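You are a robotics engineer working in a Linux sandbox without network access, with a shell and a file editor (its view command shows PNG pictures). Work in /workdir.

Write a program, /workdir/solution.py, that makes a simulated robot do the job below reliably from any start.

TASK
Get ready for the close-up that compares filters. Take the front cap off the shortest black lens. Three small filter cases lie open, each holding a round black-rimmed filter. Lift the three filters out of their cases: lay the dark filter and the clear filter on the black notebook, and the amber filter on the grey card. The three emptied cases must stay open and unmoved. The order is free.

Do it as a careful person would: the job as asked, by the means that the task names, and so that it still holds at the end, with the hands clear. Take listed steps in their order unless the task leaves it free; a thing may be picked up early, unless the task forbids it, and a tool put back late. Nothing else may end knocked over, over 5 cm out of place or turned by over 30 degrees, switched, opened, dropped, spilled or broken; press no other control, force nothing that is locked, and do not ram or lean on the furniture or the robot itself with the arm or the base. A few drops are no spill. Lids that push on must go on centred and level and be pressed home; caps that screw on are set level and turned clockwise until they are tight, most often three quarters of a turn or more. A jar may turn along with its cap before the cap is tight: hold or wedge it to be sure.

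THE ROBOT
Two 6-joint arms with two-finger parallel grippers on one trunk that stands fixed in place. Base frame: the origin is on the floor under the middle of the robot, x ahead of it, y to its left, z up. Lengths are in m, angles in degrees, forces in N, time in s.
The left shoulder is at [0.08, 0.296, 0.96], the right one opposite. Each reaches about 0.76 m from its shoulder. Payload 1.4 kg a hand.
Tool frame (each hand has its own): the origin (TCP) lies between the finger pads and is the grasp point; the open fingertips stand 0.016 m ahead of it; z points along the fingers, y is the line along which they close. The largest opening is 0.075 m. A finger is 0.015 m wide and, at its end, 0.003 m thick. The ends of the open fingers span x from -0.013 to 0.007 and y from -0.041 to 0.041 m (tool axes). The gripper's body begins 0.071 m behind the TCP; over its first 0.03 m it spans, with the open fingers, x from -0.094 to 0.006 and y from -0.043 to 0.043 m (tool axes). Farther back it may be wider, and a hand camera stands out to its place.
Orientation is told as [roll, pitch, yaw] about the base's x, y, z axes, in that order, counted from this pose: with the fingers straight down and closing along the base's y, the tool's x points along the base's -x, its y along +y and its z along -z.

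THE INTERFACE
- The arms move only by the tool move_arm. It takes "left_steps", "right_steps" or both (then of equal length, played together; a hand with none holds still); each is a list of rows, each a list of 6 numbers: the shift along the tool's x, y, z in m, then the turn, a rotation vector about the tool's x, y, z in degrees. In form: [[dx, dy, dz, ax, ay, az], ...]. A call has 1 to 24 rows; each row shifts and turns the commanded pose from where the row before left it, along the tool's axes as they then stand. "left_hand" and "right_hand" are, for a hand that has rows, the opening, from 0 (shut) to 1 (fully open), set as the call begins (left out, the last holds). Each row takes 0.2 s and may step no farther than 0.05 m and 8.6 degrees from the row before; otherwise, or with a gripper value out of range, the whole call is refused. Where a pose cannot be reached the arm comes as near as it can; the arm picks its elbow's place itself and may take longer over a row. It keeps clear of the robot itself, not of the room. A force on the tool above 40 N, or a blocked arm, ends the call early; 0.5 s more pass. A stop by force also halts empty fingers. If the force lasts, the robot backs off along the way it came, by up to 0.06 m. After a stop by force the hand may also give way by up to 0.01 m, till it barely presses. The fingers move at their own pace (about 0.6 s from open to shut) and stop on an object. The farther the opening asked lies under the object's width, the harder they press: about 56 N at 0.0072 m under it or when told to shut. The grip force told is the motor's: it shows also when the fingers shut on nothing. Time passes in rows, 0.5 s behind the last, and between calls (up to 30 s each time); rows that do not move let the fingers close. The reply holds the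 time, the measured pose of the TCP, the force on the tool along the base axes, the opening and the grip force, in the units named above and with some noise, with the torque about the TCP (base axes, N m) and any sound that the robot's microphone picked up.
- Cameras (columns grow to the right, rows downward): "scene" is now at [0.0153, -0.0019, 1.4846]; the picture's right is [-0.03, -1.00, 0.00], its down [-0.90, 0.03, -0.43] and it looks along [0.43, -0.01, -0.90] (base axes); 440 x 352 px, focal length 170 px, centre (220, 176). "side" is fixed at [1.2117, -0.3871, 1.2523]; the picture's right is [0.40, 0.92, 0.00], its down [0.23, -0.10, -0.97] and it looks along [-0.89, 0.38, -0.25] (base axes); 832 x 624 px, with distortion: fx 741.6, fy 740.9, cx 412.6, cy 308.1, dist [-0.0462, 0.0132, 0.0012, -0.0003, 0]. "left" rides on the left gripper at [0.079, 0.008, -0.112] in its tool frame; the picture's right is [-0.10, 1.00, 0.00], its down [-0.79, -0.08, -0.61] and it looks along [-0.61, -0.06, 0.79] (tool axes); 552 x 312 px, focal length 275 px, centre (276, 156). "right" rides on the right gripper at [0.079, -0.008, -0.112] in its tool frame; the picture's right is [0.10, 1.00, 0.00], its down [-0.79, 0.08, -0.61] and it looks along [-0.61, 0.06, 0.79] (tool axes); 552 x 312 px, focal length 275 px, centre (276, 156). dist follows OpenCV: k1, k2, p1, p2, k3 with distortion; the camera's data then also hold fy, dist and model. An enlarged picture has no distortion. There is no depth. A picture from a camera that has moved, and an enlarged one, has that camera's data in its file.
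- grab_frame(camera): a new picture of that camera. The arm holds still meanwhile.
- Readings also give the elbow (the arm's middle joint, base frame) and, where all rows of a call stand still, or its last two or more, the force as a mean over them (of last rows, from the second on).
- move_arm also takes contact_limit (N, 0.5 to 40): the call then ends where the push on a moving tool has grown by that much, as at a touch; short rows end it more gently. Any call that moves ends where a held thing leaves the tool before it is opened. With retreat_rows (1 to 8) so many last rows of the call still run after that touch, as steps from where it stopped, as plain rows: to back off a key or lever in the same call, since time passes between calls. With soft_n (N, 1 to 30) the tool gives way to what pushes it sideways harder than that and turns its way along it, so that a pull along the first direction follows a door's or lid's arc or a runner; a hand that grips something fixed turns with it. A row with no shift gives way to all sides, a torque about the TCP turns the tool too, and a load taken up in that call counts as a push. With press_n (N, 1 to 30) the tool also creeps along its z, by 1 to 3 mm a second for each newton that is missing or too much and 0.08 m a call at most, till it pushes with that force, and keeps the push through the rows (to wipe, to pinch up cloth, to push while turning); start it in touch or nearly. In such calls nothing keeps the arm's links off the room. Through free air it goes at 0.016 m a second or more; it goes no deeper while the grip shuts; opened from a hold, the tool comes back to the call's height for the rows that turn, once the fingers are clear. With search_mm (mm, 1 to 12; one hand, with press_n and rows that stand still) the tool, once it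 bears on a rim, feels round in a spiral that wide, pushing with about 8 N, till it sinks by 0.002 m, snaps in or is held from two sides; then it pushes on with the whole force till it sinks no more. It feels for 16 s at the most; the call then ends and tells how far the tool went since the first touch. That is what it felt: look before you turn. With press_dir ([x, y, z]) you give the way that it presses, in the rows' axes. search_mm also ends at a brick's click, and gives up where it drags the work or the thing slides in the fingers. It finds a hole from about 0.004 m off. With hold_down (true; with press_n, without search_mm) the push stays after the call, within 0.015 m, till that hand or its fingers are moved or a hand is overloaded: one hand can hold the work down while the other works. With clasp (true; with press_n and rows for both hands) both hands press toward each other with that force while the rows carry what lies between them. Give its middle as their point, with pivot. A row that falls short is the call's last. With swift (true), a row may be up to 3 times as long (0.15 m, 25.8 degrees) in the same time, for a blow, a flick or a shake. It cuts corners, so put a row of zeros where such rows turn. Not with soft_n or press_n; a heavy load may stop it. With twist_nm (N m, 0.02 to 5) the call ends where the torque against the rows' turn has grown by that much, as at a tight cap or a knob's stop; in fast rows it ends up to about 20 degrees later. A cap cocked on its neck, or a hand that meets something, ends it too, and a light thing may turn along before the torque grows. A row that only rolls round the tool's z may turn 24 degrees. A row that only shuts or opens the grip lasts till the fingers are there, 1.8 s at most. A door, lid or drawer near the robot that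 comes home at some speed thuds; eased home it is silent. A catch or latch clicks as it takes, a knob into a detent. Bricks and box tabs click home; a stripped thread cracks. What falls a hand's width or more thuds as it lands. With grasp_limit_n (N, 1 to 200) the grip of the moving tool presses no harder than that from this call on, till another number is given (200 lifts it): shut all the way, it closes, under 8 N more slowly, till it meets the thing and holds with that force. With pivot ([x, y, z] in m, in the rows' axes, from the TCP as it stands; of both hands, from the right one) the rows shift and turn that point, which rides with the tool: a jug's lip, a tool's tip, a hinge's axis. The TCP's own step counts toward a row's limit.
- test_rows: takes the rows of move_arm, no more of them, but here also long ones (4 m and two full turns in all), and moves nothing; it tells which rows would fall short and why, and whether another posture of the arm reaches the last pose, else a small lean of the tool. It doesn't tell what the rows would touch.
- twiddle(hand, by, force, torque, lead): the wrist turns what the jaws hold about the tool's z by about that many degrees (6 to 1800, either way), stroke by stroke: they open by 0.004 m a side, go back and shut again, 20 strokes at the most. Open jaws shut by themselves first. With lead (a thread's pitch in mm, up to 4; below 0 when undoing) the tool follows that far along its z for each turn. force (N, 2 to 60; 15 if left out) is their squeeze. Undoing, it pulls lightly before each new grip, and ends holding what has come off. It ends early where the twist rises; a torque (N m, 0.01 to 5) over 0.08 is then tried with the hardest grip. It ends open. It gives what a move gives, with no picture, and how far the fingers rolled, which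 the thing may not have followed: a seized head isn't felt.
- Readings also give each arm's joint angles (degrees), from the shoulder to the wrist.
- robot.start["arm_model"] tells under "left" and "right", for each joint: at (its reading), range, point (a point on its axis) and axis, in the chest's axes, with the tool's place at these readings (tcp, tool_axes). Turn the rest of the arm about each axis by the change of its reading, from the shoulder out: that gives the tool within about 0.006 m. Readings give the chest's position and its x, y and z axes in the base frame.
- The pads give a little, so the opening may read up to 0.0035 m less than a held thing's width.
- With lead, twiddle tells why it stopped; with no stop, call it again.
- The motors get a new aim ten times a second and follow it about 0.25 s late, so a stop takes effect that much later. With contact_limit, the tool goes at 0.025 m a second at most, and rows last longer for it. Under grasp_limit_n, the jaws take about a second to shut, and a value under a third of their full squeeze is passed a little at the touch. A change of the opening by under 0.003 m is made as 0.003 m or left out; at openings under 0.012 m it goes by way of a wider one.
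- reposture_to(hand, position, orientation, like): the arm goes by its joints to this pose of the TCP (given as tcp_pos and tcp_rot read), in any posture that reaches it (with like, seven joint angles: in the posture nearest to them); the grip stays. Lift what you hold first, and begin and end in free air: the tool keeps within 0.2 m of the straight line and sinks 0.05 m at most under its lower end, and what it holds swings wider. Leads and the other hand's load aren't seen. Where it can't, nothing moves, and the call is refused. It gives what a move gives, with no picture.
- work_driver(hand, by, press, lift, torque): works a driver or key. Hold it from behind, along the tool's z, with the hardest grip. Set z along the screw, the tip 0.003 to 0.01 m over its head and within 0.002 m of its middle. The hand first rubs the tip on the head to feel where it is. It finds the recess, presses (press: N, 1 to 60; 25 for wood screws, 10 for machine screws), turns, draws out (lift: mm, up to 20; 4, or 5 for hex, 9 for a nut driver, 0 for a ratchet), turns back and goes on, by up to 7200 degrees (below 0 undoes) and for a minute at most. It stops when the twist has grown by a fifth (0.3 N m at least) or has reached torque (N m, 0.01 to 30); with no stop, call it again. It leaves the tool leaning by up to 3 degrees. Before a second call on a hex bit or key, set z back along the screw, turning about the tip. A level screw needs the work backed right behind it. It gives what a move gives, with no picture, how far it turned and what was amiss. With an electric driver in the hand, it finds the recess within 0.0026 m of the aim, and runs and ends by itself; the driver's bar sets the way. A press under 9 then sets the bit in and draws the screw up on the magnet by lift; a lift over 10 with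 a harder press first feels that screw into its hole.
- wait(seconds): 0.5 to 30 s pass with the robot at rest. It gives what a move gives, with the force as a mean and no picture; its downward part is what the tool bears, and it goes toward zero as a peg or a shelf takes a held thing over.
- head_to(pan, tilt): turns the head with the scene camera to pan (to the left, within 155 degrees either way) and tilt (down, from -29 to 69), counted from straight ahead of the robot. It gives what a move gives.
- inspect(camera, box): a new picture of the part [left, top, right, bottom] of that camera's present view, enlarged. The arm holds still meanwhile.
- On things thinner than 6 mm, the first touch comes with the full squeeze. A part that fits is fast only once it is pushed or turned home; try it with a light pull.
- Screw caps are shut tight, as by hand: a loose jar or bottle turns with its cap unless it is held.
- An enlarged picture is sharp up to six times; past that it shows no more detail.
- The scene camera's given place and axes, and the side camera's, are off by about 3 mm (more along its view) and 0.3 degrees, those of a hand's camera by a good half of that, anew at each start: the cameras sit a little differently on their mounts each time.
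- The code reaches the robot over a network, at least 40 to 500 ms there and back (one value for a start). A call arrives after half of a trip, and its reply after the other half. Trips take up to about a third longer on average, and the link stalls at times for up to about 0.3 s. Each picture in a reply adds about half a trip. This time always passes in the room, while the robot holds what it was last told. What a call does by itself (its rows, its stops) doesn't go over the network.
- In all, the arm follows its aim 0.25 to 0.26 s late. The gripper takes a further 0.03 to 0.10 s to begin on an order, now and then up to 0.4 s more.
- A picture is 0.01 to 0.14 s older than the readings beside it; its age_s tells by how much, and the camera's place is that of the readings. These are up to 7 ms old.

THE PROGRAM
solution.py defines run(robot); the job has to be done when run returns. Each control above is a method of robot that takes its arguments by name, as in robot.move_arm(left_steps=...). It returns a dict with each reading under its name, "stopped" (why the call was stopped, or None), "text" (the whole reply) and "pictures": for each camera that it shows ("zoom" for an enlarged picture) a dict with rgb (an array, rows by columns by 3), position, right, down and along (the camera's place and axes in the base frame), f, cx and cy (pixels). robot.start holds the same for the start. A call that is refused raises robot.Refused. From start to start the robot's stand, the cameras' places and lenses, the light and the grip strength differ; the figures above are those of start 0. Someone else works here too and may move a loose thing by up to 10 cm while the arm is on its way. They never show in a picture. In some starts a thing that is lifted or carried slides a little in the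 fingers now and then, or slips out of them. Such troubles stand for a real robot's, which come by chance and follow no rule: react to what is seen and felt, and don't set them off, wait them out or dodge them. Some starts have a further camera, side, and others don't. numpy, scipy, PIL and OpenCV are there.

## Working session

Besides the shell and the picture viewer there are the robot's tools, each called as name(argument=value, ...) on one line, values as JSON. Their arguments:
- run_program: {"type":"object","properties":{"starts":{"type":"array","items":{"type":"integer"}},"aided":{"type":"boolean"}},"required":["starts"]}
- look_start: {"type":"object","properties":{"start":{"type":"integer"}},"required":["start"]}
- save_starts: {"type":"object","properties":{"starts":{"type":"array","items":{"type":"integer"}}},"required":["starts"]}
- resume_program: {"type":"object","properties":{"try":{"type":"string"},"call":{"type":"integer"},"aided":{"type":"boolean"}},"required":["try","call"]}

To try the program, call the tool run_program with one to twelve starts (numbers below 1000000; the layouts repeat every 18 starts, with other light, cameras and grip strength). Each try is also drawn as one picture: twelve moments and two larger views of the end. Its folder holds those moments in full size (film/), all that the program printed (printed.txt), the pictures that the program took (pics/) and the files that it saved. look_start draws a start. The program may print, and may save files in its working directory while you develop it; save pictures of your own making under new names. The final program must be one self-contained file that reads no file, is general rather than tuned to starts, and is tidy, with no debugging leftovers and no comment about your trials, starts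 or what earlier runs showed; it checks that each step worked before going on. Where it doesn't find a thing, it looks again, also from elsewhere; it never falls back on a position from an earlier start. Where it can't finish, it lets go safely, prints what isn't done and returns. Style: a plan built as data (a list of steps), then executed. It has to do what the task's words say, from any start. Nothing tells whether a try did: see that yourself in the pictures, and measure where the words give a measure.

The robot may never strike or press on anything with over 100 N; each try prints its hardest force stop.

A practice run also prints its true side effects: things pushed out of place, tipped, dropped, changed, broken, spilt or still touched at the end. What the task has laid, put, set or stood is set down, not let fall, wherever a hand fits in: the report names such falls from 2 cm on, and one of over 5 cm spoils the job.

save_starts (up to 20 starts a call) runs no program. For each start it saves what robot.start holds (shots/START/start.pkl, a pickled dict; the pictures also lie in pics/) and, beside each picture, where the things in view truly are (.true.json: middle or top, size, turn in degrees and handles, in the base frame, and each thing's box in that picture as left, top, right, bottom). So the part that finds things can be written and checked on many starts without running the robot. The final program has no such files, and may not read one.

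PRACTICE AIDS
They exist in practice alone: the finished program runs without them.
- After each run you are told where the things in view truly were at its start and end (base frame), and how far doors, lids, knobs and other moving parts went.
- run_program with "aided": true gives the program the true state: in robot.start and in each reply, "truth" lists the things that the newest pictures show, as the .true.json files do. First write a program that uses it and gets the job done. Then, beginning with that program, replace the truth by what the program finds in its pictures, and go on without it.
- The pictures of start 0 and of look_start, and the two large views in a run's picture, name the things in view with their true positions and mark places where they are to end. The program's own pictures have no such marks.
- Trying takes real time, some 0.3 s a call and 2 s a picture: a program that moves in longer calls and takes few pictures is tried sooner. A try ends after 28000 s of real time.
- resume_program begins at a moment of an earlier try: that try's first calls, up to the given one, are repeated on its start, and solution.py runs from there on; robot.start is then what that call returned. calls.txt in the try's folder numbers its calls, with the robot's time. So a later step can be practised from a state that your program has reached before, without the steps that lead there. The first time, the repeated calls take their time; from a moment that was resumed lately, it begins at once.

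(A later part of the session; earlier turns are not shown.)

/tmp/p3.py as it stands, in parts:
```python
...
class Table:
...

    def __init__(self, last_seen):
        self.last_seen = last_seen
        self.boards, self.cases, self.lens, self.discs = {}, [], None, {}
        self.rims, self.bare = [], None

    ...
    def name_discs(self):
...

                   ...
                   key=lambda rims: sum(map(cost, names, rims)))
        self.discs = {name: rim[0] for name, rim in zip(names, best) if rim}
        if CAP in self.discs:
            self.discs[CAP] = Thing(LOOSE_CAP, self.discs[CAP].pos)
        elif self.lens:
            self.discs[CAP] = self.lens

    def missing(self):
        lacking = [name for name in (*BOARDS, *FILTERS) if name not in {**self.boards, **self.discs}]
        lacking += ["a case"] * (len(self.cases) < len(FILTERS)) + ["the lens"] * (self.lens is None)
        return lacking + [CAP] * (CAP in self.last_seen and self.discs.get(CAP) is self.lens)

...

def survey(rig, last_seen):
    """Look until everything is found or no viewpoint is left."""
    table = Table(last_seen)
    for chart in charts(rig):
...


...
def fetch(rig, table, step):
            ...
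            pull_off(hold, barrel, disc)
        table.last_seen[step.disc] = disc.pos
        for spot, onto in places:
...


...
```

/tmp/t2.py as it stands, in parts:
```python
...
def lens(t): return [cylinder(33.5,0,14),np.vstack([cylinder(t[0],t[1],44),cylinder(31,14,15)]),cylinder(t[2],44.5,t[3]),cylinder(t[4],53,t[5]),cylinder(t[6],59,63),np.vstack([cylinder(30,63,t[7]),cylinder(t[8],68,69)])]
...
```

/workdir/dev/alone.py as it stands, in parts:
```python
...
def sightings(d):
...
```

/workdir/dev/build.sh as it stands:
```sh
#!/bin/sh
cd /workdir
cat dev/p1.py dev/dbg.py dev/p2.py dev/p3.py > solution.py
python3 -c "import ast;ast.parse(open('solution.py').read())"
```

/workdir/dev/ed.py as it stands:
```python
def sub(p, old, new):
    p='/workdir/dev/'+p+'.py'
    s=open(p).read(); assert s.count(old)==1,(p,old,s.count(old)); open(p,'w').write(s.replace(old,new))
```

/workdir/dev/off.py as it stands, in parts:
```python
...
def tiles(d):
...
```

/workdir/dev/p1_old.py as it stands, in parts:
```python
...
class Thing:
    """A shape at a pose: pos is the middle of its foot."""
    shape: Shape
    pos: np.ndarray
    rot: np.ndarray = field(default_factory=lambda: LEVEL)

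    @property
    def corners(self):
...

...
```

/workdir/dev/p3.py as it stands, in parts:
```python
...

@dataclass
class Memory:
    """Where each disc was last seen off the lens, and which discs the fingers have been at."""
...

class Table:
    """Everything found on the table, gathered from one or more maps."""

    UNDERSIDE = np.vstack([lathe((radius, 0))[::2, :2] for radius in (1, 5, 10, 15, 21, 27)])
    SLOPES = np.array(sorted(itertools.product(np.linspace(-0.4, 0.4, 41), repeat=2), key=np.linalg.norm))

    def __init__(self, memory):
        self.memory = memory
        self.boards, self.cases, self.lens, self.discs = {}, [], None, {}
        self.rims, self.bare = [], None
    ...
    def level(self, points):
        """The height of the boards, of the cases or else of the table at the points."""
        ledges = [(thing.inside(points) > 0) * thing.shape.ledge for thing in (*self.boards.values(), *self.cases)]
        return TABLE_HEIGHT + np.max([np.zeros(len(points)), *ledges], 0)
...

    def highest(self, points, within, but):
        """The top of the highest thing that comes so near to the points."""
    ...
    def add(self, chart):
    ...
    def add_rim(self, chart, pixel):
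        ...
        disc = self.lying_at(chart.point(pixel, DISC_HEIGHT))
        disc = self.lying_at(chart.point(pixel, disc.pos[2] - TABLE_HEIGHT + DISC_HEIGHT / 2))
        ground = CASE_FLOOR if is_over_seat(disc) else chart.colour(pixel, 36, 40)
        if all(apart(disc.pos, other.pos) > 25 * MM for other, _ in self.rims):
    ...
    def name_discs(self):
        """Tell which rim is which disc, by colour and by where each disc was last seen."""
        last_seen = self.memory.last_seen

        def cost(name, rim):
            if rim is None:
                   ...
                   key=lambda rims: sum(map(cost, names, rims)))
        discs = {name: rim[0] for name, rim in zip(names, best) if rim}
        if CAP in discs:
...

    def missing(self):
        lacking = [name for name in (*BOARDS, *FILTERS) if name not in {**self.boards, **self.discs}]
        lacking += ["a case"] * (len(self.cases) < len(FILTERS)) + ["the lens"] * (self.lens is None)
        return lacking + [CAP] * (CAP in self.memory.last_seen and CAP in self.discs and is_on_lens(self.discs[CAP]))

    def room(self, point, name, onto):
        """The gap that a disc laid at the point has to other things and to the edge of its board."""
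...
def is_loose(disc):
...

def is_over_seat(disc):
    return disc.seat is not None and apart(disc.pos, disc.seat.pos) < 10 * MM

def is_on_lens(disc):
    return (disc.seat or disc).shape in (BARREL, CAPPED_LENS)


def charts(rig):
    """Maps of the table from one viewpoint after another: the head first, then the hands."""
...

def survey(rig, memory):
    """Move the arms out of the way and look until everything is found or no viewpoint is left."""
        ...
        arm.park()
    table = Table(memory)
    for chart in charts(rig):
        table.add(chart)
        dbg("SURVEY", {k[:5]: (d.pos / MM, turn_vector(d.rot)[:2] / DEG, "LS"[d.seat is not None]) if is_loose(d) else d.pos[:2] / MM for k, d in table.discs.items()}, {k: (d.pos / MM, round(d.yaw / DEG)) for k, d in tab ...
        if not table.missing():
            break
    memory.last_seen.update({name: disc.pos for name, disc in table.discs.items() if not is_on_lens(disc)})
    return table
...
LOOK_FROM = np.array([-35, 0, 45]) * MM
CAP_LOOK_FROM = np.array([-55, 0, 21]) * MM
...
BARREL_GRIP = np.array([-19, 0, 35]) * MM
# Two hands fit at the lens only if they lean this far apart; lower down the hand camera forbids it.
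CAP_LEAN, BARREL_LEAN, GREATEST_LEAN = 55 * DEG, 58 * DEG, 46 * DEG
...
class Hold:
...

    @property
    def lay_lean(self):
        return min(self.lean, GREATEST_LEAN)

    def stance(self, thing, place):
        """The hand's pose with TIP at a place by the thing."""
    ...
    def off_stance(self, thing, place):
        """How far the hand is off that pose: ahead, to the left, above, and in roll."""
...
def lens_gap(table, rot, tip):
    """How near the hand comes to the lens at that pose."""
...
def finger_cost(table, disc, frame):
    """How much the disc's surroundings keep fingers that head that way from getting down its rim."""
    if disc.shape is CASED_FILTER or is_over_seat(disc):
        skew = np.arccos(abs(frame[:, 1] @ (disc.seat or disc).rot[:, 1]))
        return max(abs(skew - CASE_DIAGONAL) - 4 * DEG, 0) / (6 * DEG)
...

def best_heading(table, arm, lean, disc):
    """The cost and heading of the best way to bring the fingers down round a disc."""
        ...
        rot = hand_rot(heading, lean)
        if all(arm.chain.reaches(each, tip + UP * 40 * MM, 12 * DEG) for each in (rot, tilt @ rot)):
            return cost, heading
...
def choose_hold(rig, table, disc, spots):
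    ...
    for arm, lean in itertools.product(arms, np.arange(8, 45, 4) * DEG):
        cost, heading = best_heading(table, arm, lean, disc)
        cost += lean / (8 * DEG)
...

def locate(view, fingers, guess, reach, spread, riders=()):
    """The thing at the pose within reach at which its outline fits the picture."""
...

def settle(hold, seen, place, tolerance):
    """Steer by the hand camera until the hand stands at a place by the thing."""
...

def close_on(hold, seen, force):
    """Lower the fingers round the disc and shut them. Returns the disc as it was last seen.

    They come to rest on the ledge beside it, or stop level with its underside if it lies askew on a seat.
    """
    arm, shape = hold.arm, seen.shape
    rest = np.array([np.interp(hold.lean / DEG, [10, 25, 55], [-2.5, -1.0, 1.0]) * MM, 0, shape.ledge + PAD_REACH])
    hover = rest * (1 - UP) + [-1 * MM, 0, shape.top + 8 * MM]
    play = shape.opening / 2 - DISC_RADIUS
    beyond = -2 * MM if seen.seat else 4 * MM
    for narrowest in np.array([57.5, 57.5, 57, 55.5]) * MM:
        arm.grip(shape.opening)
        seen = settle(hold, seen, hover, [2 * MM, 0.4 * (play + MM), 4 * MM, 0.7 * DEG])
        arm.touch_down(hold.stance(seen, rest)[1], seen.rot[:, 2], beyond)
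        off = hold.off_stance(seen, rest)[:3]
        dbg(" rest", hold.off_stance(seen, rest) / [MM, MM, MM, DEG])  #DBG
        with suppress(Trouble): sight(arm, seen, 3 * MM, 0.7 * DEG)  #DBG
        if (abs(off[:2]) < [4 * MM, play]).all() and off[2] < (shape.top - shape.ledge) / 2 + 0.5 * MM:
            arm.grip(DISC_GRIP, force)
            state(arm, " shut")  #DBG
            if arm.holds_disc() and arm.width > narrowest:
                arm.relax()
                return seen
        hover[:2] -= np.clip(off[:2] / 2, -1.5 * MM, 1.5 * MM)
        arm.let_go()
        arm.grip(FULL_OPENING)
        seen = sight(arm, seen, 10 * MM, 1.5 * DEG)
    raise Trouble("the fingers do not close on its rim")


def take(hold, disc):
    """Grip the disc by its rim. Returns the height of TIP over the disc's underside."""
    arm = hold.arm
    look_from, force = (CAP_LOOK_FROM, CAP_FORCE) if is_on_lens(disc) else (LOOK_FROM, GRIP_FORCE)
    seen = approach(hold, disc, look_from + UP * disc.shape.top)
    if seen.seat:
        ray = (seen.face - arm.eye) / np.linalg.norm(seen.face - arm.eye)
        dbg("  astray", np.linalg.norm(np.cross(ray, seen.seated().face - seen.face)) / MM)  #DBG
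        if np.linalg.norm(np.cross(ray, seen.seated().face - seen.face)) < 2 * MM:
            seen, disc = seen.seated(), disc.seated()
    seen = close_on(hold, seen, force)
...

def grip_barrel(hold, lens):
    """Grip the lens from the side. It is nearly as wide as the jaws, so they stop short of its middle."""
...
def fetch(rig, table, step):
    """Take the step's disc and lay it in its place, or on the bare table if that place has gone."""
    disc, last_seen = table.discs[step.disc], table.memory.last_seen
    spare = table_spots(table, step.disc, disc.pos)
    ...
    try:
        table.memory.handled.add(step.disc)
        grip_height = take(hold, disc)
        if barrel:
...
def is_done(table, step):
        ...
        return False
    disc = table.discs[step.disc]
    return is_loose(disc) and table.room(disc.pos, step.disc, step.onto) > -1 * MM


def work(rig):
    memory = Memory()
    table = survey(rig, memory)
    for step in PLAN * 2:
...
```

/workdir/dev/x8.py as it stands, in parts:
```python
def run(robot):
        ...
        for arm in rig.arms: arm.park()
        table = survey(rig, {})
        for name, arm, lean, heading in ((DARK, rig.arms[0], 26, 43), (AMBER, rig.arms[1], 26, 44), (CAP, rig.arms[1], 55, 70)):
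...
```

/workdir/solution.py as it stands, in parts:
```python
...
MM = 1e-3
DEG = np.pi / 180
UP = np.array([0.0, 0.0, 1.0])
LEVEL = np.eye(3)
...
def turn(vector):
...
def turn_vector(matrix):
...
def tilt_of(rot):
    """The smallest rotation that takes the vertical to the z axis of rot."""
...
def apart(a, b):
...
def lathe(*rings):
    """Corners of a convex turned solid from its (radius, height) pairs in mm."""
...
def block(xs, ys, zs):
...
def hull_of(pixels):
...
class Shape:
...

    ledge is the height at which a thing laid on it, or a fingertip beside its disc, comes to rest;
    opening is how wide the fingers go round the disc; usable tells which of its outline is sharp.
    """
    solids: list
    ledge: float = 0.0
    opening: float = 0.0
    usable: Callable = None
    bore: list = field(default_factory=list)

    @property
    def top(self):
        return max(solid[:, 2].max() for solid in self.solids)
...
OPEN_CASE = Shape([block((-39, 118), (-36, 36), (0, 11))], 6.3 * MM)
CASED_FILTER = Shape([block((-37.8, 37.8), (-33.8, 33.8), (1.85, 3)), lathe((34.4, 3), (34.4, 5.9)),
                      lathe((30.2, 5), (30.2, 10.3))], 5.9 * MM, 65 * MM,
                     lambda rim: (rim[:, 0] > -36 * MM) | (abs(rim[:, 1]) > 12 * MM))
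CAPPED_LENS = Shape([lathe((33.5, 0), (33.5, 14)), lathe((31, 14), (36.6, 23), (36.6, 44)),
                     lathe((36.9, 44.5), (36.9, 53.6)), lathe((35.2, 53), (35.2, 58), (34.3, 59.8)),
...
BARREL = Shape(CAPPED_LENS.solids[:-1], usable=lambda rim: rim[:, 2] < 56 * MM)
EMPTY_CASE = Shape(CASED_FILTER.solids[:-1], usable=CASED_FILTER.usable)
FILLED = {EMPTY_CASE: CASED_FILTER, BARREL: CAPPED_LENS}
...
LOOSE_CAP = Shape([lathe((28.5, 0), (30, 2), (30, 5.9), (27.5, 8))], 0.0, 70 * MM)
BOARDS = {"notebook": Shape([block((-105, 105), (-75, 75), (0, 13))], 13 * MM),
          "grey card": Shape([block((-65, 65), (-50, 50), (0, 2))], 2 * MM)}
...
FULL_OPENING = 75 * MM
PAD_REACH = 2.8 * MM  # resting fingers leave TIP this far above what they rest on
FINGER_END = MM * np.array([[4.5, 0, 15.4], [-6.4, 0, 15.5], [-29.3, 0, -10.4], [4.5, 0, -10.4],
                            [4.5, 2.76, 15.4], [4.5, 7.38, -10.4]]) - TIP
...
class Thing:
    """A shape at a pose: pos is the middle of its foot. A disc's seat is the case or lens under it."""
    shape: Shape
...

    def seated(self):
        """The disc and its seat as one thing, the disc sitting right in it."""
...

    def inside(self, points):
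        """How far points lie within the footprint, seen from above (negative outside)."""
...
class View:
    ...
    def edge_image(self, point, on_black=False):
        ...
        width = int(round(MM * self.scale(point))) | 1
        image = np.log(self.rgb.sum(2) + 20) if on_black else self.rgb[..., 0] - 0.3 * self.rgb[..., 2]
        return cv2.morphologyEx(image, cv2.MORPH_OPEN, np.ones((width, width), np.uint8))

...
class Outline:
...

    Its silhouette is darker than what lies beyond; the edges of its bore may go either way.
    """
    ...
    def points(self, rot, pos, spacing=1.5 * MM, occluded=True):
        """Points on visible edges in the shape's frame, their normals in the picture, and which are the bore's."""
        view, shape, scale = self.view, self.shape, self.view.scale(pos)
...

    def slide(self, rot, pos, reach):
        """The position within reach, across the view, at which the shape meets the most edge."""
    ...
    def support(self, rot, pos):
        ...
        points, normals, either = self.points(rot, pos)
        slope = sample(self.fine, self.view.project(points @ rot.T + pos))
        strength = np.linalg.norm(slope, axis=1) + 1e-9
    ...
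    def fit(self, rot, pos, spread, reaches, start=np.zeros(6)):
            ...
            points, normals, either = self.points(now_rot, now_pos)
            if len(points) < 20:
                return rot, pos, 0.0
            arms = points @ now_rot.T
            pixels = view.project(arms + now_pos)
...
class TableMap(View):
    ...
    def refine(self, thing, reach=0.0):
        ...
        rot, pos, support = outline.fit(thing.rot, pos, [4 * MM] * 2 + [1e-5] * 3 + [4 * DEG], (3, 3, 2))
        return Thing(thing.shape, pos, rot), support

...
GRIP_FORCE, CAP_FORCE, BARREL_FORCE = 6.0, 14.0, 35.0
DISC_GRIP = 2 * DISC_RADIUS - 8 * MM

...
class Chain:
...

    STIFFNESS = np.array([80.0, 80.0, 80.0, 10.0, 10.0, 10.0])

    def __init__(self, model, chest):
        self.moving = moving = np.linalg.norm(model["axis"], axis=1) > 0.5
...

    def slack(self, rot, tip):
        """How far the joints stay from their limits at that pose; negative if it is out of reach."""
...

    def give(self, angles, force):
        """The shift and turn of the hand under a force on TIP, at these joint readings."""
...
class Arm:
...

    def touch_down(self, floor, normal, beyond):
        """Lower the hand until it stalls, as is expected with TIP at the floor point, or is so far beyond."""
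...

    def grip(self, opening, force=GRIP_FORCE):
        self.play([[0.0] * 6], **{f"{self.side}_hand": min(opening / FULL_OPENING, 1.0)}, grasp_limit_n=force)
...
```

```bash
cd /workdir/dev; python - <<'E'
from ed import sub
import re
def between(p,a,b,new):
    f=p+'.py'; s=open(f).read(); i=s.index(a); j=s.index(b,i); open(f,'w').write(s[:i]+new+s[j:])
# ---- p1
between('p1','    ledge is the height at which','    @property\n    def top(self):\n        return max(solid','''    ledge is the height at which a thing laid on it, or a fingertip beside its disc, comes to rest;
    opening is how wide the fingers go round the disc; usable tells which of its silhouette is sharp;
    window is the edge of its glass.
    """
    solids: list
    ledge: float = 0.0
    opening: float = 0.0
    usable: Callable = None
    window: np.ndarray = None

''')
between('p1','CASED_FILTER = Shape(','CAPPED_LENS =','''CASED_FILTER = Shape([block((-37.8, 37.8), (-33.8, 33.8), (1.85, 3)), lathe((34.4, 3), (34.4, 5.9)),
                      lathe((30.2, 5), (30.2, 10.3))], 5.9 * MM, 65 * MM,
                     lambda rim: rim[:, 2] > 2.5 * MM, lathe((26.7, 7.5)))
''')
between('p1','EMPTY_CASE =','BOARDS =','''LOOSE_FILTER = Shape([lathe((29, 0), (30.2, 2), (30.2, 7.3))], 1.5 * MM, 70 * MM, window=lathe((26.7, 4.5)))
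LOOSE_CAP = Shape([lathe((28.5, 0), (30, 2), (30, 5.9), (27.5, 8))], 1.5 * MM, 70 * MM)
''')
sub('p1','PAD_REACH = 2.8 * MM  # resting fingers leave TIP this far above what they rest on\n','')
between('p1','    """A shape at a pose','    @property\n    def corners','''    """A shape at a pose: pos is the middle of its foot."""
    shape: Shape
    pos: np.ndarray
    rot: np.ndarray = field(default_factory=lambda: LEVEL)

''')
between('p1','    def seated(self):','    def inside(','')
between('p1','    @property\n    def yaw(self):','    def inside(','')
sub('p1','''        image = np.log(self.rgb.sum(2) + 20) if on_black else self.rgb[..., 0] - 0.3 * self.rgb[..., 2]
''','''        red, _, blue = cv2.split(self.rgb)
        image = np.log(self.rgb.sum(2) + 20) if on_black else np.sqrt(np.maximum(red - 0.3 * blue, 0) + 5)
''')
sub('p1',"the edges of its bore may go either way.","the edge of its window may go either way.")
between('p1','        """Points on visible edges in','    def slide(','''        """Points on visible edges in the shape's frame, their normals in the picture, and which are the window's."""
        view, shape, scale = self.view, self.shape, self.view.scale(pos)
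        flat = [view.project(solid @ rot.T + pos) for solid in shape.solids]
        parts = [(solid, flat[:k] + flat[k + 1:]) for k, solid in enumerate(shape.solids)]
        found = []
        for part, others in parts + [(shape.window, [])] * (shape.window is not None):
            order, lengths, outward = hull_of(view.project(part @ rot.T + pos))
            ends = np.cumsum(lengths)
            along = np.linspace(0, ends[-1], min(int(ends[-1] / (spacing * scale)), 600) + 3)[1:-1]
            side = np.searchsorted(ends, along)
            share = ((ends[side] - along) / lengths[side])[:, None]
            rim = share * part[order[side]] + (1 - share) * part[np.roll(order, -1)[side]]
            pixels = view.project(rim @ rot.T + pos)
            keep = view.margin(pixels) > 3
            for other in others:
                keep &= depth_in(pixels, other) < 0
            for other in self.hidden if occluded else ():
                keep &= depth_in(pixels, other) < -1.5 * MM * scale
            if shape.usable:
                keep &= shape.usable(rim)
            found.append((rim[keep], outward[side][keep], np.full(keep.sum(), part is shape.window)))
        return [np.concatenate(column) for column in zip(*found)]

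''')
sub('p1',"        slope = sample(self.fine,","        if len(points) < 20:\n            return 0.0\n        slope = sample(self.fine,")
sub('p1',"        return Thing(thing.shape, pos, rot), support","        dbg('  refine', round(support, 2))  #DBG\n        return Thing(thing.shape, pos, rot), support")
# ---- p2
between('p2','    def slack(self','    def give(','''    def reaches(self, rot, tip, margin=6 * DEG, bend=0.0):
        """Whether it reaches that pose with every joint clear of its limits and the elbow bent so far."""
        changes = np.zeros(len(self.angles))
        for _ in range(25):
            now_rot, now_tip, jacobian = self.forward(changes)
            error = np.r_[tip - now_tip, turn_vector(rot @ now_rot.T)]
            if np.linalg.norm(error) < 0.5 * MM:
                angles = self.angles + changes
                slack = np.minimum(angles - self.limits[:, 0], self.limits[:, 1] - angles)
                return slack.min() > margin and angles[self.ELBOW] > bend
            step = np.linalg.solve(jacobian.T @ jacobian + 1e-5 * np.eye(len(changes)), jacobian.T @ error)
            changes += step * min(1.0, 0.4 / abs(step).max())
        return False

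    def leaned(self, rot, tip):
        """That pose, leaning further forward if the wrist cannot point down so steeply there."""
        rots = (rot @ turn([0, -more, 0]) for more in np.arange(0, 41, 4) * DEG)
        return next((each for each in rots if self.reaches(each, tip, 10 * DEG, LEAST_BEND)), rot), tip

''')
sub('p2',"10.0, 10.0, 10.0])\n","10.0, 10.0, 10.0])\n    ELBOW = 2\n")
sub('p2',"DISC_GRIP =","# The straighter the elbow, the less exactly the hand follows its aim.\nLEAST_BEND, STEADY_BEND = 22 * DEG, 42 * DEG\nDISC_GRIP =")
between('p2','    def touch_down(','    def grip(','''    def touch_down(self, floor, normal, doubt):
        """Lower the hand until it stalls, and take the push off again.

        TIP is expected to stall at the floor point; it goes no further beyond that than doubt.
        """
        gaps = [(self.tip - floor) @ normal]
        while gaps[-1] > -doubt and len(gaps) < 35:
            self.shift(-normal * np.clip(gaps[-1] - 10 * MM, TOUCH_STEP, 40 * MM))
            gaps.append((self.tip - floor) @ normal)
            state(self, f"   down {gaps[-1] / MM:.1f}")  #DBG
            steps = 1 if max(gaps[-1], doubt) < 2 * MM else 2
            if len(gaps) > steps + 1 and gaps[-1 - steps] - gaps[-1] < MM:
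                self.shift(normal * steps * TOUCH_STEP)
                return

''')
sub('p2',"DISC_GRIP =","TOUCH_STEP = 2.5 * MM\nDISC_GRIP =")
# ---- p3
between('p3','@dataclass\nclass Memory','class Table:','')
sub('p3','''    def __init__(self, memory):
        self.memory = memory
''','''    def __init__(self, last_seen):
        self.last_seen = last_seen
''')
sub('p3','''    """Everything found on the table, gathered from one or more maps."""''','''    """Everything found on the table, gathered from one or more maps.

    last_seen tells where each disc has last been, off the lens.
    """''')
between('p3','        ledges = [(thing.inside','    def highest(','''        ledges = [(thing.inside(points) > -3 * MM) * thing.shape.ledge for thing in (*self.boards.values(), *self.cases)]
        return TABLE_HEIGHT + np.max([np.zeros(len(points)), *ledges], 0)

    def lying_at(self, point):
        """A disc as it would lie over that point: in a case, or as low as it can, leaning on an edge if need be."""
        for case in self.cases:
            if apart(case.pos, point) < 10 * MM:
                return Thing(CASED_FILTER, case.pos, case.rot)
        heights = (self.level(point[:2] + self.UNDERSIDE) - self.SLOPES @ self.UNDERSIDE.T).max(1)
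        lowest = np.argmax(heights < heights.min() + 0.1 * MM)
        slope = self.SLOPES[lowest]
        return Thing(LOOSE_FILTER, np.r_[point[:2], heights[lowest]], turn([slope[1], -slope[0], 0]))

''')
sub('p3',"disc.pos[2] - TABLE_HEIGHT + DISC_HEIGHT / 2))","disc.face[2] - TABLE_HEIGHT - DISC_HEIGHT / 2))")
sub('p3',"CASE_FLOOR if is_over_seat(disc) else chart.colour(pixel, 36, 40)","chart.colour(pixel, 36, 40) if is_loose(disc) else CASE_FLOOR")
sub('p3',"last_seen = self.memory.last_seen\n\n        def cost","last_seen = self.last_seen\n\n        def cost")
between('p3','        discs = {name: rim[0]','    def missing(','''        self.discs = {name: rim[0] for name, rim in zip(names, best) if rim}
        if CAP in self.discs:
            self.discs[CAP] = replace(self.discs[CAP], shape=LOOSE_CAP)
        elif self.lens:
            self.discs[CAP] = self.lens

''')
sub('p3',"(CAP in self.memory.last_seen and CAP in self.discs and is_on_lens(self.discs[CAP]))","(CAP in self.last_seen and self.discs.get(CAP) is self.lens)")
between('p3','def is_over_seat','def charts','''def is_on_lens(disc):
    return disc.shape is CAPPED_LENS


''')
s=open('p3.py').read()
s=s.replace('def survey(rig, memory)','def survey(rig, last_seen)').replace('Table(memory)','Table(last_seen)').replace('memory.last_seen.update','last_seen.update')
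s=s.replace(''', "LS"[d.seat is not None])''',')').replace("round(d.yaw / DEG)","round(turn_vector(d.rot)[2] / DEG)").replace("[c.pos[:2] / MM for c in table.cases]","[np.r_[c.pos[:2] / MM, turn_vector(c.rot)[2] / DEG] for c in table.cases]")
s=s.replace("    memory = Memory()\n    table = survey(rig, memory)","    table = survey(rig, {})").replace("survey(rig, memory)","survey(rig, table.last_seen)")
s=s.replace("table.memory.last_seen","table.last_seen").replace("        table.memory.handled.add(step.disc)\n","")
open('p3.py','w').write(s)
sub('p3',"if disc.shape is CASED_FILTER or is_over_seat(disc):","if disc.shape is CASED_FILTER:")
sub('p3',"(disc.seat or disc).rot[:, 1]","disc.rot[:, 1]")
sub('p3',"def best_heading(table, arm, lean, disc):","def best_heading(table, arm, lean, disc, bend=LEAST_BEND):")
sub('p3',"tip + UP * 40 * MM, 12 * DEG) for","tip + UP * 40 * MM, 12 * DEG, bend) for")
sub('p3',"cost, heading = best_heading(table, arm, lean, disc)","cost, heading = best_heading(table, arm, lean, disc, STEADY_BEND)")
between('p3','def locate(','def settle(','''def locate(view, fingers, guess, reach, tilt_spread):
    """The support for a thing within reach of the guess, and that thing at its best fitting pose."""
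    outline = Outline(view, view.edge_image(guess.pos, is_loose(guess)), guess.shape, guess.pos, fingers)
    spread = [10 * MM] * 3 + [tilt_spread] * 2 + [6 * DEG if guess.shape is CASED_FILTER else 1e-5]
    rot, pos, support = outline.search(guess.rot, guess.pos, spread, reach)
    dbg("  sight", "LC"[not is_loose(guess)], pos / MM, turn_vector(rot) / DEG, round(support, 2))  #DBG
    SIGHTS.append((len(LOG), view.eye, outline.points(rot, pos)[0] @ rot.T + pos, (guess.pos, guess.rot), is_loose(guess), pos, rot, support))  #DBG
    return support, Thing(guess.shape, pos, rot)


def sight(arm, guess, reach, tilt_spread):
    """Where the hand camera sees a thing that is within reach of the guess, in the arm's readings."""
    sides = (reach + 3 * MM) * np.vstack([LEVEL[:2], -LEVEL[:2]])
    view, fingers = arm.look_at(np.vstack([guess.corners + side for side in sides])), arm.own_solids()
    support, seen = locate(view, fingers, guess, reach, tilt_spread)
    if guess.shape is CASED_FILTER and reach >= 10 * MM:
        askew = Thing(LOOSE_FILTER, seen.face - seen.rot[:, 2] * DISC_HEIGHT, seen.rot)
        loose_support, askew = locate(view, fingers, askew, 12 * MM, 4 * DEG)
        if loose_support > support + 0.05:
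            support, seen = loose_support, askew
    if support < 0.5:
        raise Trouble("the hand camera does not find it where it was")
    return seen


def approach(hold, thing, place):
    """Bring the open hand over everything else to a place by the thing, and find the thing from there."""
    arm, guess = hold.arm, Thing(thing.shape, thing.pos + hold.offset, hold.tilt @ thing.rot)
    rot, tip = hold.stance(guess, place)
    arm.grip(FULL_OPENING)
    arm.move(arm.chain.leaned(rot, np.r_[tip[:2], max(tip[2], TRAVEL_HEIGHT)]), arm.chain.leaned(rot, tip))
    return sight(arm, guess, 25 * MM, (10 if is_loose(thing) else 3.5) * DEG)


def ease_elbow(table, hold, disc, seen):
    """Lean further if the disc, as the arm finds it, would take too straight an elbow."""
    above = UP * (seen.shape.ledge + 40 * MM)
    while hold.lean < GREATEST_LEAN and not hold.arm.chain.reaches(*hold.stance(seen, above), 10 * DEG, STEADY_BEND):
        further = replace(hold, lean=hold.lean + 2 * DEG)
        if lens_gap(table, *further.stance(disc, UP * disc.shape.ledge)) < 5 * MM:
            break
        hold.lean = further.lean
        dbg("  lean", round(hold.lean / DEG))  #DBG


''')
between('p3','def close_on(','def grip_barrel(','''def close_on(hold, seen, force):
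    """Lower the fingers to the ledge round the disc and shut them. Returns the disc as it was last seen."""
    arm, drift = hold.arm, np.zeros(3)
    ahead, above = (np.interp(hold.lean / DEG, [10, 25, 55], values) * MM for values in PAD_PLACES)
    for narrowest in np.array([57.5, 57.5, 57, 55.5]) * MM:
        shape = seen.shape
        rest, hover = np.array([ahead, 0, shape.ledge + above]), np.array([ahead - MM, 0, shape.top + 8 * MM])
        arm.grip(shape.opening)
        seen = settle(hold, seen, hover - drift, [2 * MM, 0.2 * shape.opening - 11.6 * MM, 4 * MM, 0.7 * DEG])
        arm.touch_down(hold.stance(seen, rest)[1], seen.rot[:, 2], 1.5 * MM)
        off = hold.off_stance(seen, rest)
        dbg(" rest", off / [MM, MM, MM, DEG])  #DBG
        with suppress(Trouble): sight(arm, seen, 3 * MM, 0.7 * DEG)  #DBG
        if abs(off[0]) < 4 * MM and off[2] + abs(off[3]) * DISC_RADIUS < (shape.top - shape.ledge + MM) / 2:
            arm.grip(DISC_GRIP, force)
            state(arm, " shut")  #DBG
            if arm.holds_disc() and arm.width > narrowest:
                return seen
        drift[:2] += np.clip(off[:2] / 2, -1.5 * MM, 1.5 * MM)
        arm.let_go()
        arm.grip(FULL_OPENING)
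        seen = sight(arm, seen, 10 * MM, 1.5 * DEG)
    raise Trouble("the fingers do not close on its rim")


def take(table, hold, disc):
    """Grip the disc by its rim. Returns the height of TIP over the disc's underside."""
    arm = hold.arm
    look_from, force = (CAP_LOOK_FROM, CAP_FORCE) if is_on_lens(disc) else (LOOK_FROM, GRIP_FORCE)
    seen = approach(hold, disc, look_from + UP * disc.shape.top)
    ease_elbow(table, hold, disc, seen)
    seen = close_on(hold, seen, force)
    hold.offset = seen.face - disc.face
    if not is_loose(seen):
        hold.tilt = tilt_of(seen.rot)
    if seen.shape is CASED_FILTER:
        arm.tilt, arm.offset = hold.tilt, hold.offset
    return (arm.tip - seen.face) @ seen.rot[:, 2] + DISC_HEIGHT


''')
sub('p3',"grip_height = take(hold, disc)","grip_height = take(table, hold, disc)")
sub('p3',"# Two hands fit at the lens","# With the fingers at rest round a disc and leaning by 10, 25 or 55 degrees: how many mm TIP is to be\n# ahead of the disc's middle, and how many it then stands above what they rest on.\nPAD_PLACES = [-1.9, -0.4, 1.0], [2.6, 2.6, 1.2]\n# Two hands fit at the lens")
sub('p3','''    disc = table.discs[step.disc]
    return is_loose(disc) and table.room(disc.pos, step.disc, step.onto) > -1 * MM
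''','''    disc = table.discs[step.disc]
    if step.onto in BOARDS:
        return is_loose(disc) and table.room(disc.pos, step.disc, step.onto) > -2 * MM
    return is_loose(disc) and all(apart(disc.pos, other.pos) > 2 * DISC_RADIUS
                                  for other in table.discs.values() if other is not disc)
''')
E
./build.sh; grep -n "seat\|memory\|PAD_REACH\|slack(" ../solution.py; cd ..; cat > /tmp/s10.py <<'E'
# new supports for lens, barrel, fingers and map refinement
import sys; sys.argv=['x']
exec(open('/workdir/dev/alone.py').read())
for d in ['028_start0','028_start2','028_start4','028_start5']:
    E=[];Fg=[]
    for k,v,hid,(R,tip),loose,pos,rot,sup,pts in sightings('/workdir/runs/'+d):
        if loose or k>80: continue
        shape=CAPPED_LENS if ((pts-pos)@rot[:,2]).max()>.062 else BARREL
        s,t=locate(v,hid,Thing(shape,pos,rot),6*MM,1.5*DEG)
        E.append(f"{'CB'[shape is BARREL]}{sup:.2f}>{s:.2f}:{np.linalg.norm(t.pos-pos)/MM:.1f}")
    print(d,' '.join(E))
    LINES.clear(); T=Table({}); T.add(TableMap(tiles('/workdir/runs/'+d)[0],.9)); print([l[6:] for l in LINES if 'refine' in l],T.missing())
E
python /tmp/s10.py
```

```text
028_start0 C0.56>0.60:0.3 C0.57>0.63:0.2 C0.57>0.63:0.3 C0.75>0.66:0.2 B0.65>0.66:0.5 B0.66>0.61:0.2 B0.63>0.61:0.1 B0.64>0.62:0.9 B0.73>0.62:0.7 B0.73>0.64:0.3 B0.73>0.64:0.2 B0.74>0.64:0.1 B0.67>0.63:0.1
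['refine 0.84', 'refine 0.9', 'refine 0.87', 'refine 0.9', 'refine 0.28', 'refine 0.23'] []
028_start2 C0.60>0.65:0.2 C0.54>0.64:0.1 C0.55>0.66:0.1 C0.61>0.63:0.3 C0.38>0.50:0.3 C0.56>0.67:0.1 C0.58>0.64:0.2 C0.55>0.67:0.2 C0.62>0.65:0.6 C0.44>0.69:2.4 C0.57>0.67:0.2 C0.57>0.63:0.2 C0.56>0.65:0.1 C0.63>0.65:0.4 B0.62>0.67:1.9 B0.70>0.62:0.3 B0.49>0.40:0.4 B0.65>0.53:0.2 B0.71>0.60:0.1 B0.65>0.60:0.3
['refine 0.91', 'refine 0.9', 'refine 0.91', 'refine 0.84', 'refine 0.12', 'refine 0.23'] []
028_start4 C0.62>0.68:0.2 C0.69>0.70:0.2 C0.63>0.70:0.3 C0.60>0.65:0.2 C0.59>0.67:0.1 C0.67>0.63:0.2 B0.71>0.73:1.0 B0.66>0.60:0.3 B0.61>0.56:0.0 B0.65>0.60:0.2 B0.69>0.60:0.3 B0.73>0.60:0.2 B0.68>0.62:0.1
['refine 0.81', 'refine 0.93', 'refine 0.92', 'refine 0.89', 'refine 0.23', 'refine 0.16'] []
028_start5 C0.52>0.66:0.6 C0.63>0.68:0.1 C0.64>0.69:0.2 C0.62>0.67:0.1 C0.62>0.65:0.1 C0.43>0.55:0.9 C0.56>0.66:0.2 C0.58>0.68:0.2 C0.65>0.65:0.2 B0.65>0.70:0.3 B0.71>0.64:0.0 B0.62>0.60:0.1 B0.67>0.61:0.2 B0.71>0.62:0.2 B0.69>0.60:0.6 B0.67>0.60:0.3
['refine 0.87', 'refine 0.93', 'refine 0.88', 'refine 0.89', 'refine 0.12', 'refine 0.18'] []
```

```bash
cd /workdir/dev; python - <<'E'
from ed import sub
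sub('p3',"    if support < 0.5:\n","    if support < (0.35 if guess.shape in (CAPPED_LENS, BARREL) else 0.5):\n")
sub('p3',"        shape = seen.shape\n","        shape, play = seen.shape, seen.shape.opening / 2 - DISC_RADIUS\n")
sub('p3',"0.2 * shape.opening - 11.6 * MM","0.4 * (play + MM)")
E
./build.sh
```

```text
(no output)
```

run_program(starts=[2,5,4,0])

```text
start 2: the program ran to its end; ended at 321 s after 233 calls; force stops 0; side effects: none; picture: runs/029_start2/film.png
truly, at the start (base frame, m): standard prime lens middle [0.53, -0.12, 0.936], turned -90.0 degrees; 58mm neutral density filter middle [0.561, 0.36, 0.907], turned 115.0 degrees; notebook middle [0.54, 0.1, 0.906], turned -90.0 degrees; 58mm UV filter middle [0.56, 0.26, 0.907], turned 55.0 degrees; 58mm warming filter middle [0.56, -0.22, 0.907], turned 115.0 degrees; plastic grey card middle [0.54, -0.34, 0.901], turned -90.0 degrees; 58mm UV filter case middle [0.56, 0.26, 0.904], turned 90.0 degrees; 58mm neutral density filter case middle [0.56, 0.36, 0.904], turned 90.0 degrees; 58mm warming filter case middle [0.56, -0.22, 0.904], turned 90.0 degrees; standard prime rear cap middle [0.53, -0.12, 0.907], turned -90.0 degrees; standard lens focus ring middle [0.53, -0.12, 0.949], turned to 0.0 degrees (shut 0.0, open 110.0); standard prime front cap middle [0.53, -0.12, 0.965], turned -90.0 degrees; 58mm UV filter case lid middle [0.639, 0.26, 0.905], turned to 175.0 degrees (shut 0.0, open 175.0); 58mm neutral density filter case lid middle [0.639, 0.36, 0.905], turned to 175.0 degrees (shut 0.0, open 175.0); 58mm warming filter case lid middle [0.639, -0.22, 0.905], turned to 175.0 degrees (shut 0.0, open 175.0)
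truly, at the end (base frame, m): standard prime lens middle [0.53, -0.122, 0.936], turned -90.0 degrees; 58mm neutral density filter middle [0.502, 0.111, 0.916], turned 37.0 degrees; notebook middle [0.54, 0.1, 0.906], turned -90.0 degrees; 58mm UV filter middle [0.581, 0.103, 0.916], turned 83.0 degrees; 58mm warming filter middle [0.549, -0.333, 0.905], turned 66.0 degrees; plastic grey card middle [0.542, -0.34, 0.901], turned -90.0 degrees; 58mm neutral density filter case middle [0.559, 0.358, 0.904], turned 84.0 degrees; 58mm UV filter case middle [0.558, 0.264, 0.904], turned 96.0 degrees; 58mm neutral density filter case lid middle [0.637, 0.35, 0.905], turned to 175.0 degrees (shut 0.0, open 175.0)
truly, parts that move: standard lens focus ring turns from 0 (shut) to 110 (open) degrees: 0 at the start, 0 to 2.4 on the way, 1.9 at the end; 58mm UV filter case lid turns from 0 (shut) to 175 (open) degrees: 175 at the start, 175 to 175 on the way, 175 at the end; 58mm neutral density filter case lid turns from 0 (shut) to 175 (open) degrees: 175 at the start, 175 to 175 on the way, 175 at the end; 58mm warming filter case lid turns from 0 (shut) to 175 (open) degrees: 175 at the start, 175 to 175 on the way, 175 at the end; 77mm polarizing filter case lid turns from 0 (shut) to 175 (open) degrees: -0 at the start, -0 to -0 on the way, -0 at the end; 77mm polarizer ring turns from 0 (shut) to 360 (open) degrees: -0 at the start, -0 to -0 on the way, -0 at the end; standard prime focus switch slides from 0 (shut) to 4 (open) mm: 0 at the start, 0 to 0 on the way, 0 at the end; 58mm polarizing filter case lid turns from 0 (shut) to 175 (open) degrees: -0 at the start, -0 to -0 on the way, -0 at the end
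clear filter: the left arm stopped: stopped in row 6 (left hand): the held thing left the tool; the commanded pose is now the measured one

start 5: the program ran to its end; ended at 474 s after 359 calls; force stops 0; side effects: none; picture: runs/029_start5/film.png
truly, at the start (base frame, m): standard prime lens middle [0.53, -0.12, 0.936], turned -90.0 degrees; 58mm neutral density filter middle [0.561, 0.36, 0.907], turned 115.0 degrees; notebook middle [0.54, 0.1, 0.906], turned -90.0 degrees; 58mm UV filter middle [0.56, 0.26, 0.907], turned 55.0 degrees; 58mm warming filter middle [0.56, -0.22, 0.907], turned 115.0 degrees; plastic grey card middle [0.54, -0.34, 0.901], turned -90.0 degrees; 58mm UV filter case middle [0.56, 0.26, 0.904], turned 90.0 degrees; 58mm neutral density filter case middle [0.56, 0.36, 0.904], turned 90.0 degrees; 58mm warming filter case middle [0.56, -0.22, 0.904], turned 90.0 degrees; standard prime rear cap middle [0.53, -0.12, 0.907], turned -90.0 degrees; standard lens focus ring middle [0.53, -0.12, 0.949], turned to 0.0 degrees (shut 0.0, open 110.0); standard prime front cap middle [0.53, -0.12, 0.965], turned -90.0 degrees; 58mm UV filter case lid middle [0.639, 0.26, 0.905], turned to 175.0 degrees (shut 0.0, open 175.0); 58mm neutral density filter case lid middle [0.639, 0.36, 0.905], turned to 175.0 degrees (shut 0.0, open 175.0); 58mm warming filter case lid middle [0.639, -0.22, 0.905], turned to 175.0 degrees (shut 0.0, open 175.0)
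truly, at the end (base frame, m): standard prime lens middle [0.53, -0.12, 0.936], turned -90.0 degrees; 58mm neutral density filter middle [0.504, 0.093, 0.916], turned 42.0 degrees; notebook middle [0.54, 0.1, 0.906], turned -90.0 degrees; 58mm UV filter middle [0.586, 0.092, 0.916], turned 64.0 degrees; 58mm warming filter middle [0.543, -0.334, 0.905], turned 66.0 degrees; plastic grey card middle [0.542, -0.34, 0.901], turned -90.0 degrees; 58mm neutral density filter case middle [0.56, 0.361, 0.904], turned 90.0 degrees; 58mm UV filter case middle [0.56, 0.26, 0.904], turned 90.0 degrees; 58mm neutral density filter case lid middle [0.639, 0.361, 0.905], turned to 175.0 degrees (shut 0.0, open 175.0); 58mm warming filter case middle [0.559, -0.219, 0.904], turned 90.0 degrees
truly, parts that move: standard lens focus ring turns from 0 (shut) to 110 (open) degrees: 0 at the start, 0 to 1.5 on the way, 1.5 at the end; 58mm UV filter case lid turns from 0 (shut) to 175 (open) degrees: 175 at the start, 175 to 175 on the way, 175 at the end; 58mm neutral density filter case lid turns from 0 (shut) to 175 (open) degrees: 175 at the start, 175 to 175 on the way, 175 at the end; 58mm warming filter case lid turns from 0 (shut) to 175 (open) degrees: 175 at the start, 175 to 175 on the way, 175 at the end; 77mm polarizing filter case lid turns from 0 (shut) to 175 (open) degrees: -0 at the start, -0 to -0 on the way, -0 at the end; 77mm polarizer ring turns from 0 (shut) to 360 (open) degrees: -0 at the start, -0 to -0 on the way, -0 at the end; standard prime focus switch slides from 0 (shut) to 4 (open) mm: 0 at the start, 0 to 0 on the way, 0 at the end; 58mm polarizing filter case lid turns from 0 (shut) to 175 (open) degrees: -0 at the start, -0 to -0 on the way, -0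 at the end
clear filter: the hand camera does not find it where it was

start 4: the program ran to its end; ended at 323 s after 227 calls; force stops 0; side effects: none; picture: runs/029_start4/film.png
truly, at the start (base frame, m): standard prime lens middle [0.48, -0.17, 0.936], turned -90.0 degrees; 58mm neutral density filter middle [0.511, 0.31, 0.907], turned 115.0 degrees; notebook middle [0.49, 0.05, 0.906], turned -90.0 degrees; 58mm UV filter middle [0.51, 0.21, 0.907], turned 55.0 degrees; 58mm warming filter middle [0.51, -0.27, 0.907], turned 115.0 degrees; plastic grey card middle [0.49, -0.39, 0.901], turned -90.0 degrees; standard prime rear cap middle [0.48, -0.17, 0.907], turned -90.0 degrees; standard lens focus ring middle [0.48, -0.17, 0.949], turned to 0.0 degrees (shut 0.0, open 110.0); 58mm UV filter case middle [0.51, 0.21, 0.904], turned 90.0 degrees; standard prime front cap middle [0.48, -0.17, 0.965], turned -90.0 degrees; 58mm warming filter case middle [0.51, -0.27, 0.904], turned 90.0 degrees; 58mm neutral density filter case middle [0.51, 0.31, 0.904], turned 90.0 degrees; 58mm UV filter case lid middle [0.589, 0.21, 0.905], turned to 175.0 degrees (shut 0.0, open 175.0); 58mm neutral density filter case lid middle [0.589, 0.31, 0.905], turned to 175.0 degrees (shut 0.0, open 175.0); 58mm warming filter case lid middle [0.589, -0.27, 0.905], turned to 175.0 degrees (shut 0.0, open 175.0)
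truly, at the end (base frame, m): standard prime lens middle [0.481, -0.169, 0.936], turned -90.0 degrees; 58mm neutral density filter middle [0.464, 0.052, 0.916], turned 42.0 degrees; notebook middle [0.49, 0.05, 0.906], turned -90.0 degrees; 58mm UV filter middle [0.538, 0.047, 0.916], turned 73.0 degrees; 58mm warming filter middle [0.488, -0.393, 0.905], turned 152.0 degrees; plastic grey card middle [0.49, -0.39, 0.901], turned -90.0 degrees; 58mm neutral density filter case middle [0.512, 0.311, 0.904], turned 94.0 degrees; 58mm warming filter case middle [0.509, -0.27, 0.904], turned 90.0 degrees; 58mm neutral density filter case lid middle [0.591, 0.316, 0.905], turned to 175.0 degrees (shut 0.0, open 175.0); 58mm UV filter case middle [0.509, 0.211, 0.904], turned 89.0 degrees; standard lens focus ring middle [0.481, -0.169, 0.949], turned to 0.1 degrees (shut 0.0, open 110.0); 58mm warming filter case lid middle [0.588, -0.271, 0.905], turned to 175.0 degrees (shut 0.0, open 175.0); standard prime rear cap middle [0.481, -0.169, 0.907], turned -90.0 degrees
truly, parts that move: standard lens focus ring turns from 0 (shut) to 110 (open) degrees: 0 at the start, 0 to 0.3 on the way, 0.1 at the end; 58mm UV filter case lid turns from 0 (shut) to 175 (open) degrees: 175 at the start, 175 to 175 on the way, 175 at the end; 58mm neutral density filter case lid turns from 0 (shut) to 175 (open) degrees: 175 at the start, 175 to 175 on the way, 175 at the end; 58mm warming filter case lid turns from 0 (shut) to 175 (open) degrees: 175 at the start, 175 to 175 on the way, 175 at the end; 77mm polarizing filter case lid turns from 0 (shut) to 175 (open) degrees: -0 at the start, -0 to -0 on the way, -0 at the end; 77mm polarizer ring turns from 0 (shut) to 360 (open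) degrees: -0 at the start, -0 to -0 on the way, -0 at the end; standard prime focus switch slides from 0 (shut) to 4 (open) mm: 0 at the start, 0 to 0 on the way, 0 at the end; wide lens focus ring turns from 0 (shut) to 110 (open) degrees: 0 at the start, 0 to 0 on the way, 0 at the end

start 0: the program ran to its end; ended at 728 s after 587 calls; force stops 0; side effects: none; picture: runs/029_start0/film.png
truly, at the start (base frame, m): standard prime lens middle [0.48, -0.12, 0.936], turned -90.0 degrees; 58mm neutral density filter middle [0.511, 0.36, 0.907], turned 115.0 degrees; notebook middle [0.49, 0.1, 0.906], turned -90.0 degrees; 58mm UV filter middle [0.51, 0.26, 0.907], turned 55.0 degrees; 58mm warming filter middle [0.51, -0.22, 0.907], turned 115.0 degrees; plastic grey card middle [0.49, -0.34, 0.901], turned -90.0 degrees; 58mm UV filter case middle [0.51, 0.26, 0.904], turned 90.0 degrees; 58mm warming filter case middle [0.51, -0.22, 0.904], turned 90.0 degrees; standard prime rear cap middle [0.48, -0.12, 0.907], turned -90.0 degrees; standard lens focus ring middle [0.48, -0.12, 0.949], turned to 0.0 degrees (shut 0.0, open 110.0); standard prime front cap middle [0.48, -0.12, 0.965], turned -90.0 degrees; 58mm neutral density filter case middle [0.51, 0.36, 0.904], turned 90.0 degrees; 58mm UV filter case lid middle [0.589, 0.26, 0.905], turned to 175.0 degrees (shut 0.0, open 175.0); 58mm warming filter case lid middle [0.589, -0.22, 0.905], turned to 175.0 degrees (shut 0.0, open 175.0); 58mm neutral density filter case lid middle [0.589, 0.36, 0.905], turned to 175.0 degrees (shut 0.0, open 175.0)
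truly, at the end (base frame, m): standard prime lens middle [0.481, -0.12, 0.936], turned -90.0 degrees; 58mm neutral density filter middle [0.454, 0.098, 0.916], turned 34.0 degrees; notebook middle [0.49, 0.1, 0.906], turned -90.0 degrees; 58mm UV filter middle [0.536, 0.103, 0.916], turned 77.0 degrees; 58mm warming filter middle [0.489, -0.343, 0.905], turned 155.0 degrees; plastic grey card middle [0.49, -0.34, 0.901], turned -90.0 degrees; 58mm neutral density filter case middle [0.525, 0.358, 0.904], turned 94.0 degrees; 58mm UV filter case middle [0.509, 0.26, 0.904], turned 90.0 degrees; 58mm neutral density filter case lid middle [0.603, 0.364, 0.905], turned to 175.0 degrees (shut 0.0, open 175.0); 58mm warming filter case middle [0.509, -0.221, 0.904], turned 90.0 degrees; 58mm UV filter case lid middle [0.588, 0.26, 0.905], turned to 175.0 degrees (shut 0.0, open 175.0)
truly, parts that move: standard lens focus ring turns from 0 (shut) to 110 (open) degrees: 0 at the start, 0 to 0.1 on the way, 0 at the end; 58mm UV filter case lid turns from 0 (shut) to 175 (open) degrees: 175 at the start, 175 to 175 on the way, 175 at the end; 58mm warming filter case lid turns from 0 (shut) to 175 (open) degrees: 175 at the start, 175 to 175 on the way, 175 at the end; 58mm neutral density filter case lid turns from 0 (shut) to 175 (open) degrees: 175 at the start, 175 to 175 on the way, 175 at the end; 77mm polarizing filter case lid turns from 0 (shut) to 175 (open) degrees: -0 at the start, -0 to -0 on the way, -0 at the end; 77mm polarizer ring turns from 0 (shut) to 360 (open) degrees: -0 at the start, -0 to -0 on the way, -0 at the end; standard prime focus switch slides from 0 (shut) to 4 (open) mm: 0 at the start, 0 to 0 on the way, 0 at the end; 58mm polarizing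 filter case lid turns from 0 (shut) to 175 (open) degrees: -0 at the start, -0 to -0 on the way, -0 at the end
dark filter: the left arm stopped: stopped in row 8 (left hand): the held thing left the tool; the commanded pose is now the measured one
dark filter: the fingers do not close on its rim
dark filter: the fingers do not close on its rim
dark filter: the fingers do not close on its rim
dark filter: the fingers do not close on its rim
```

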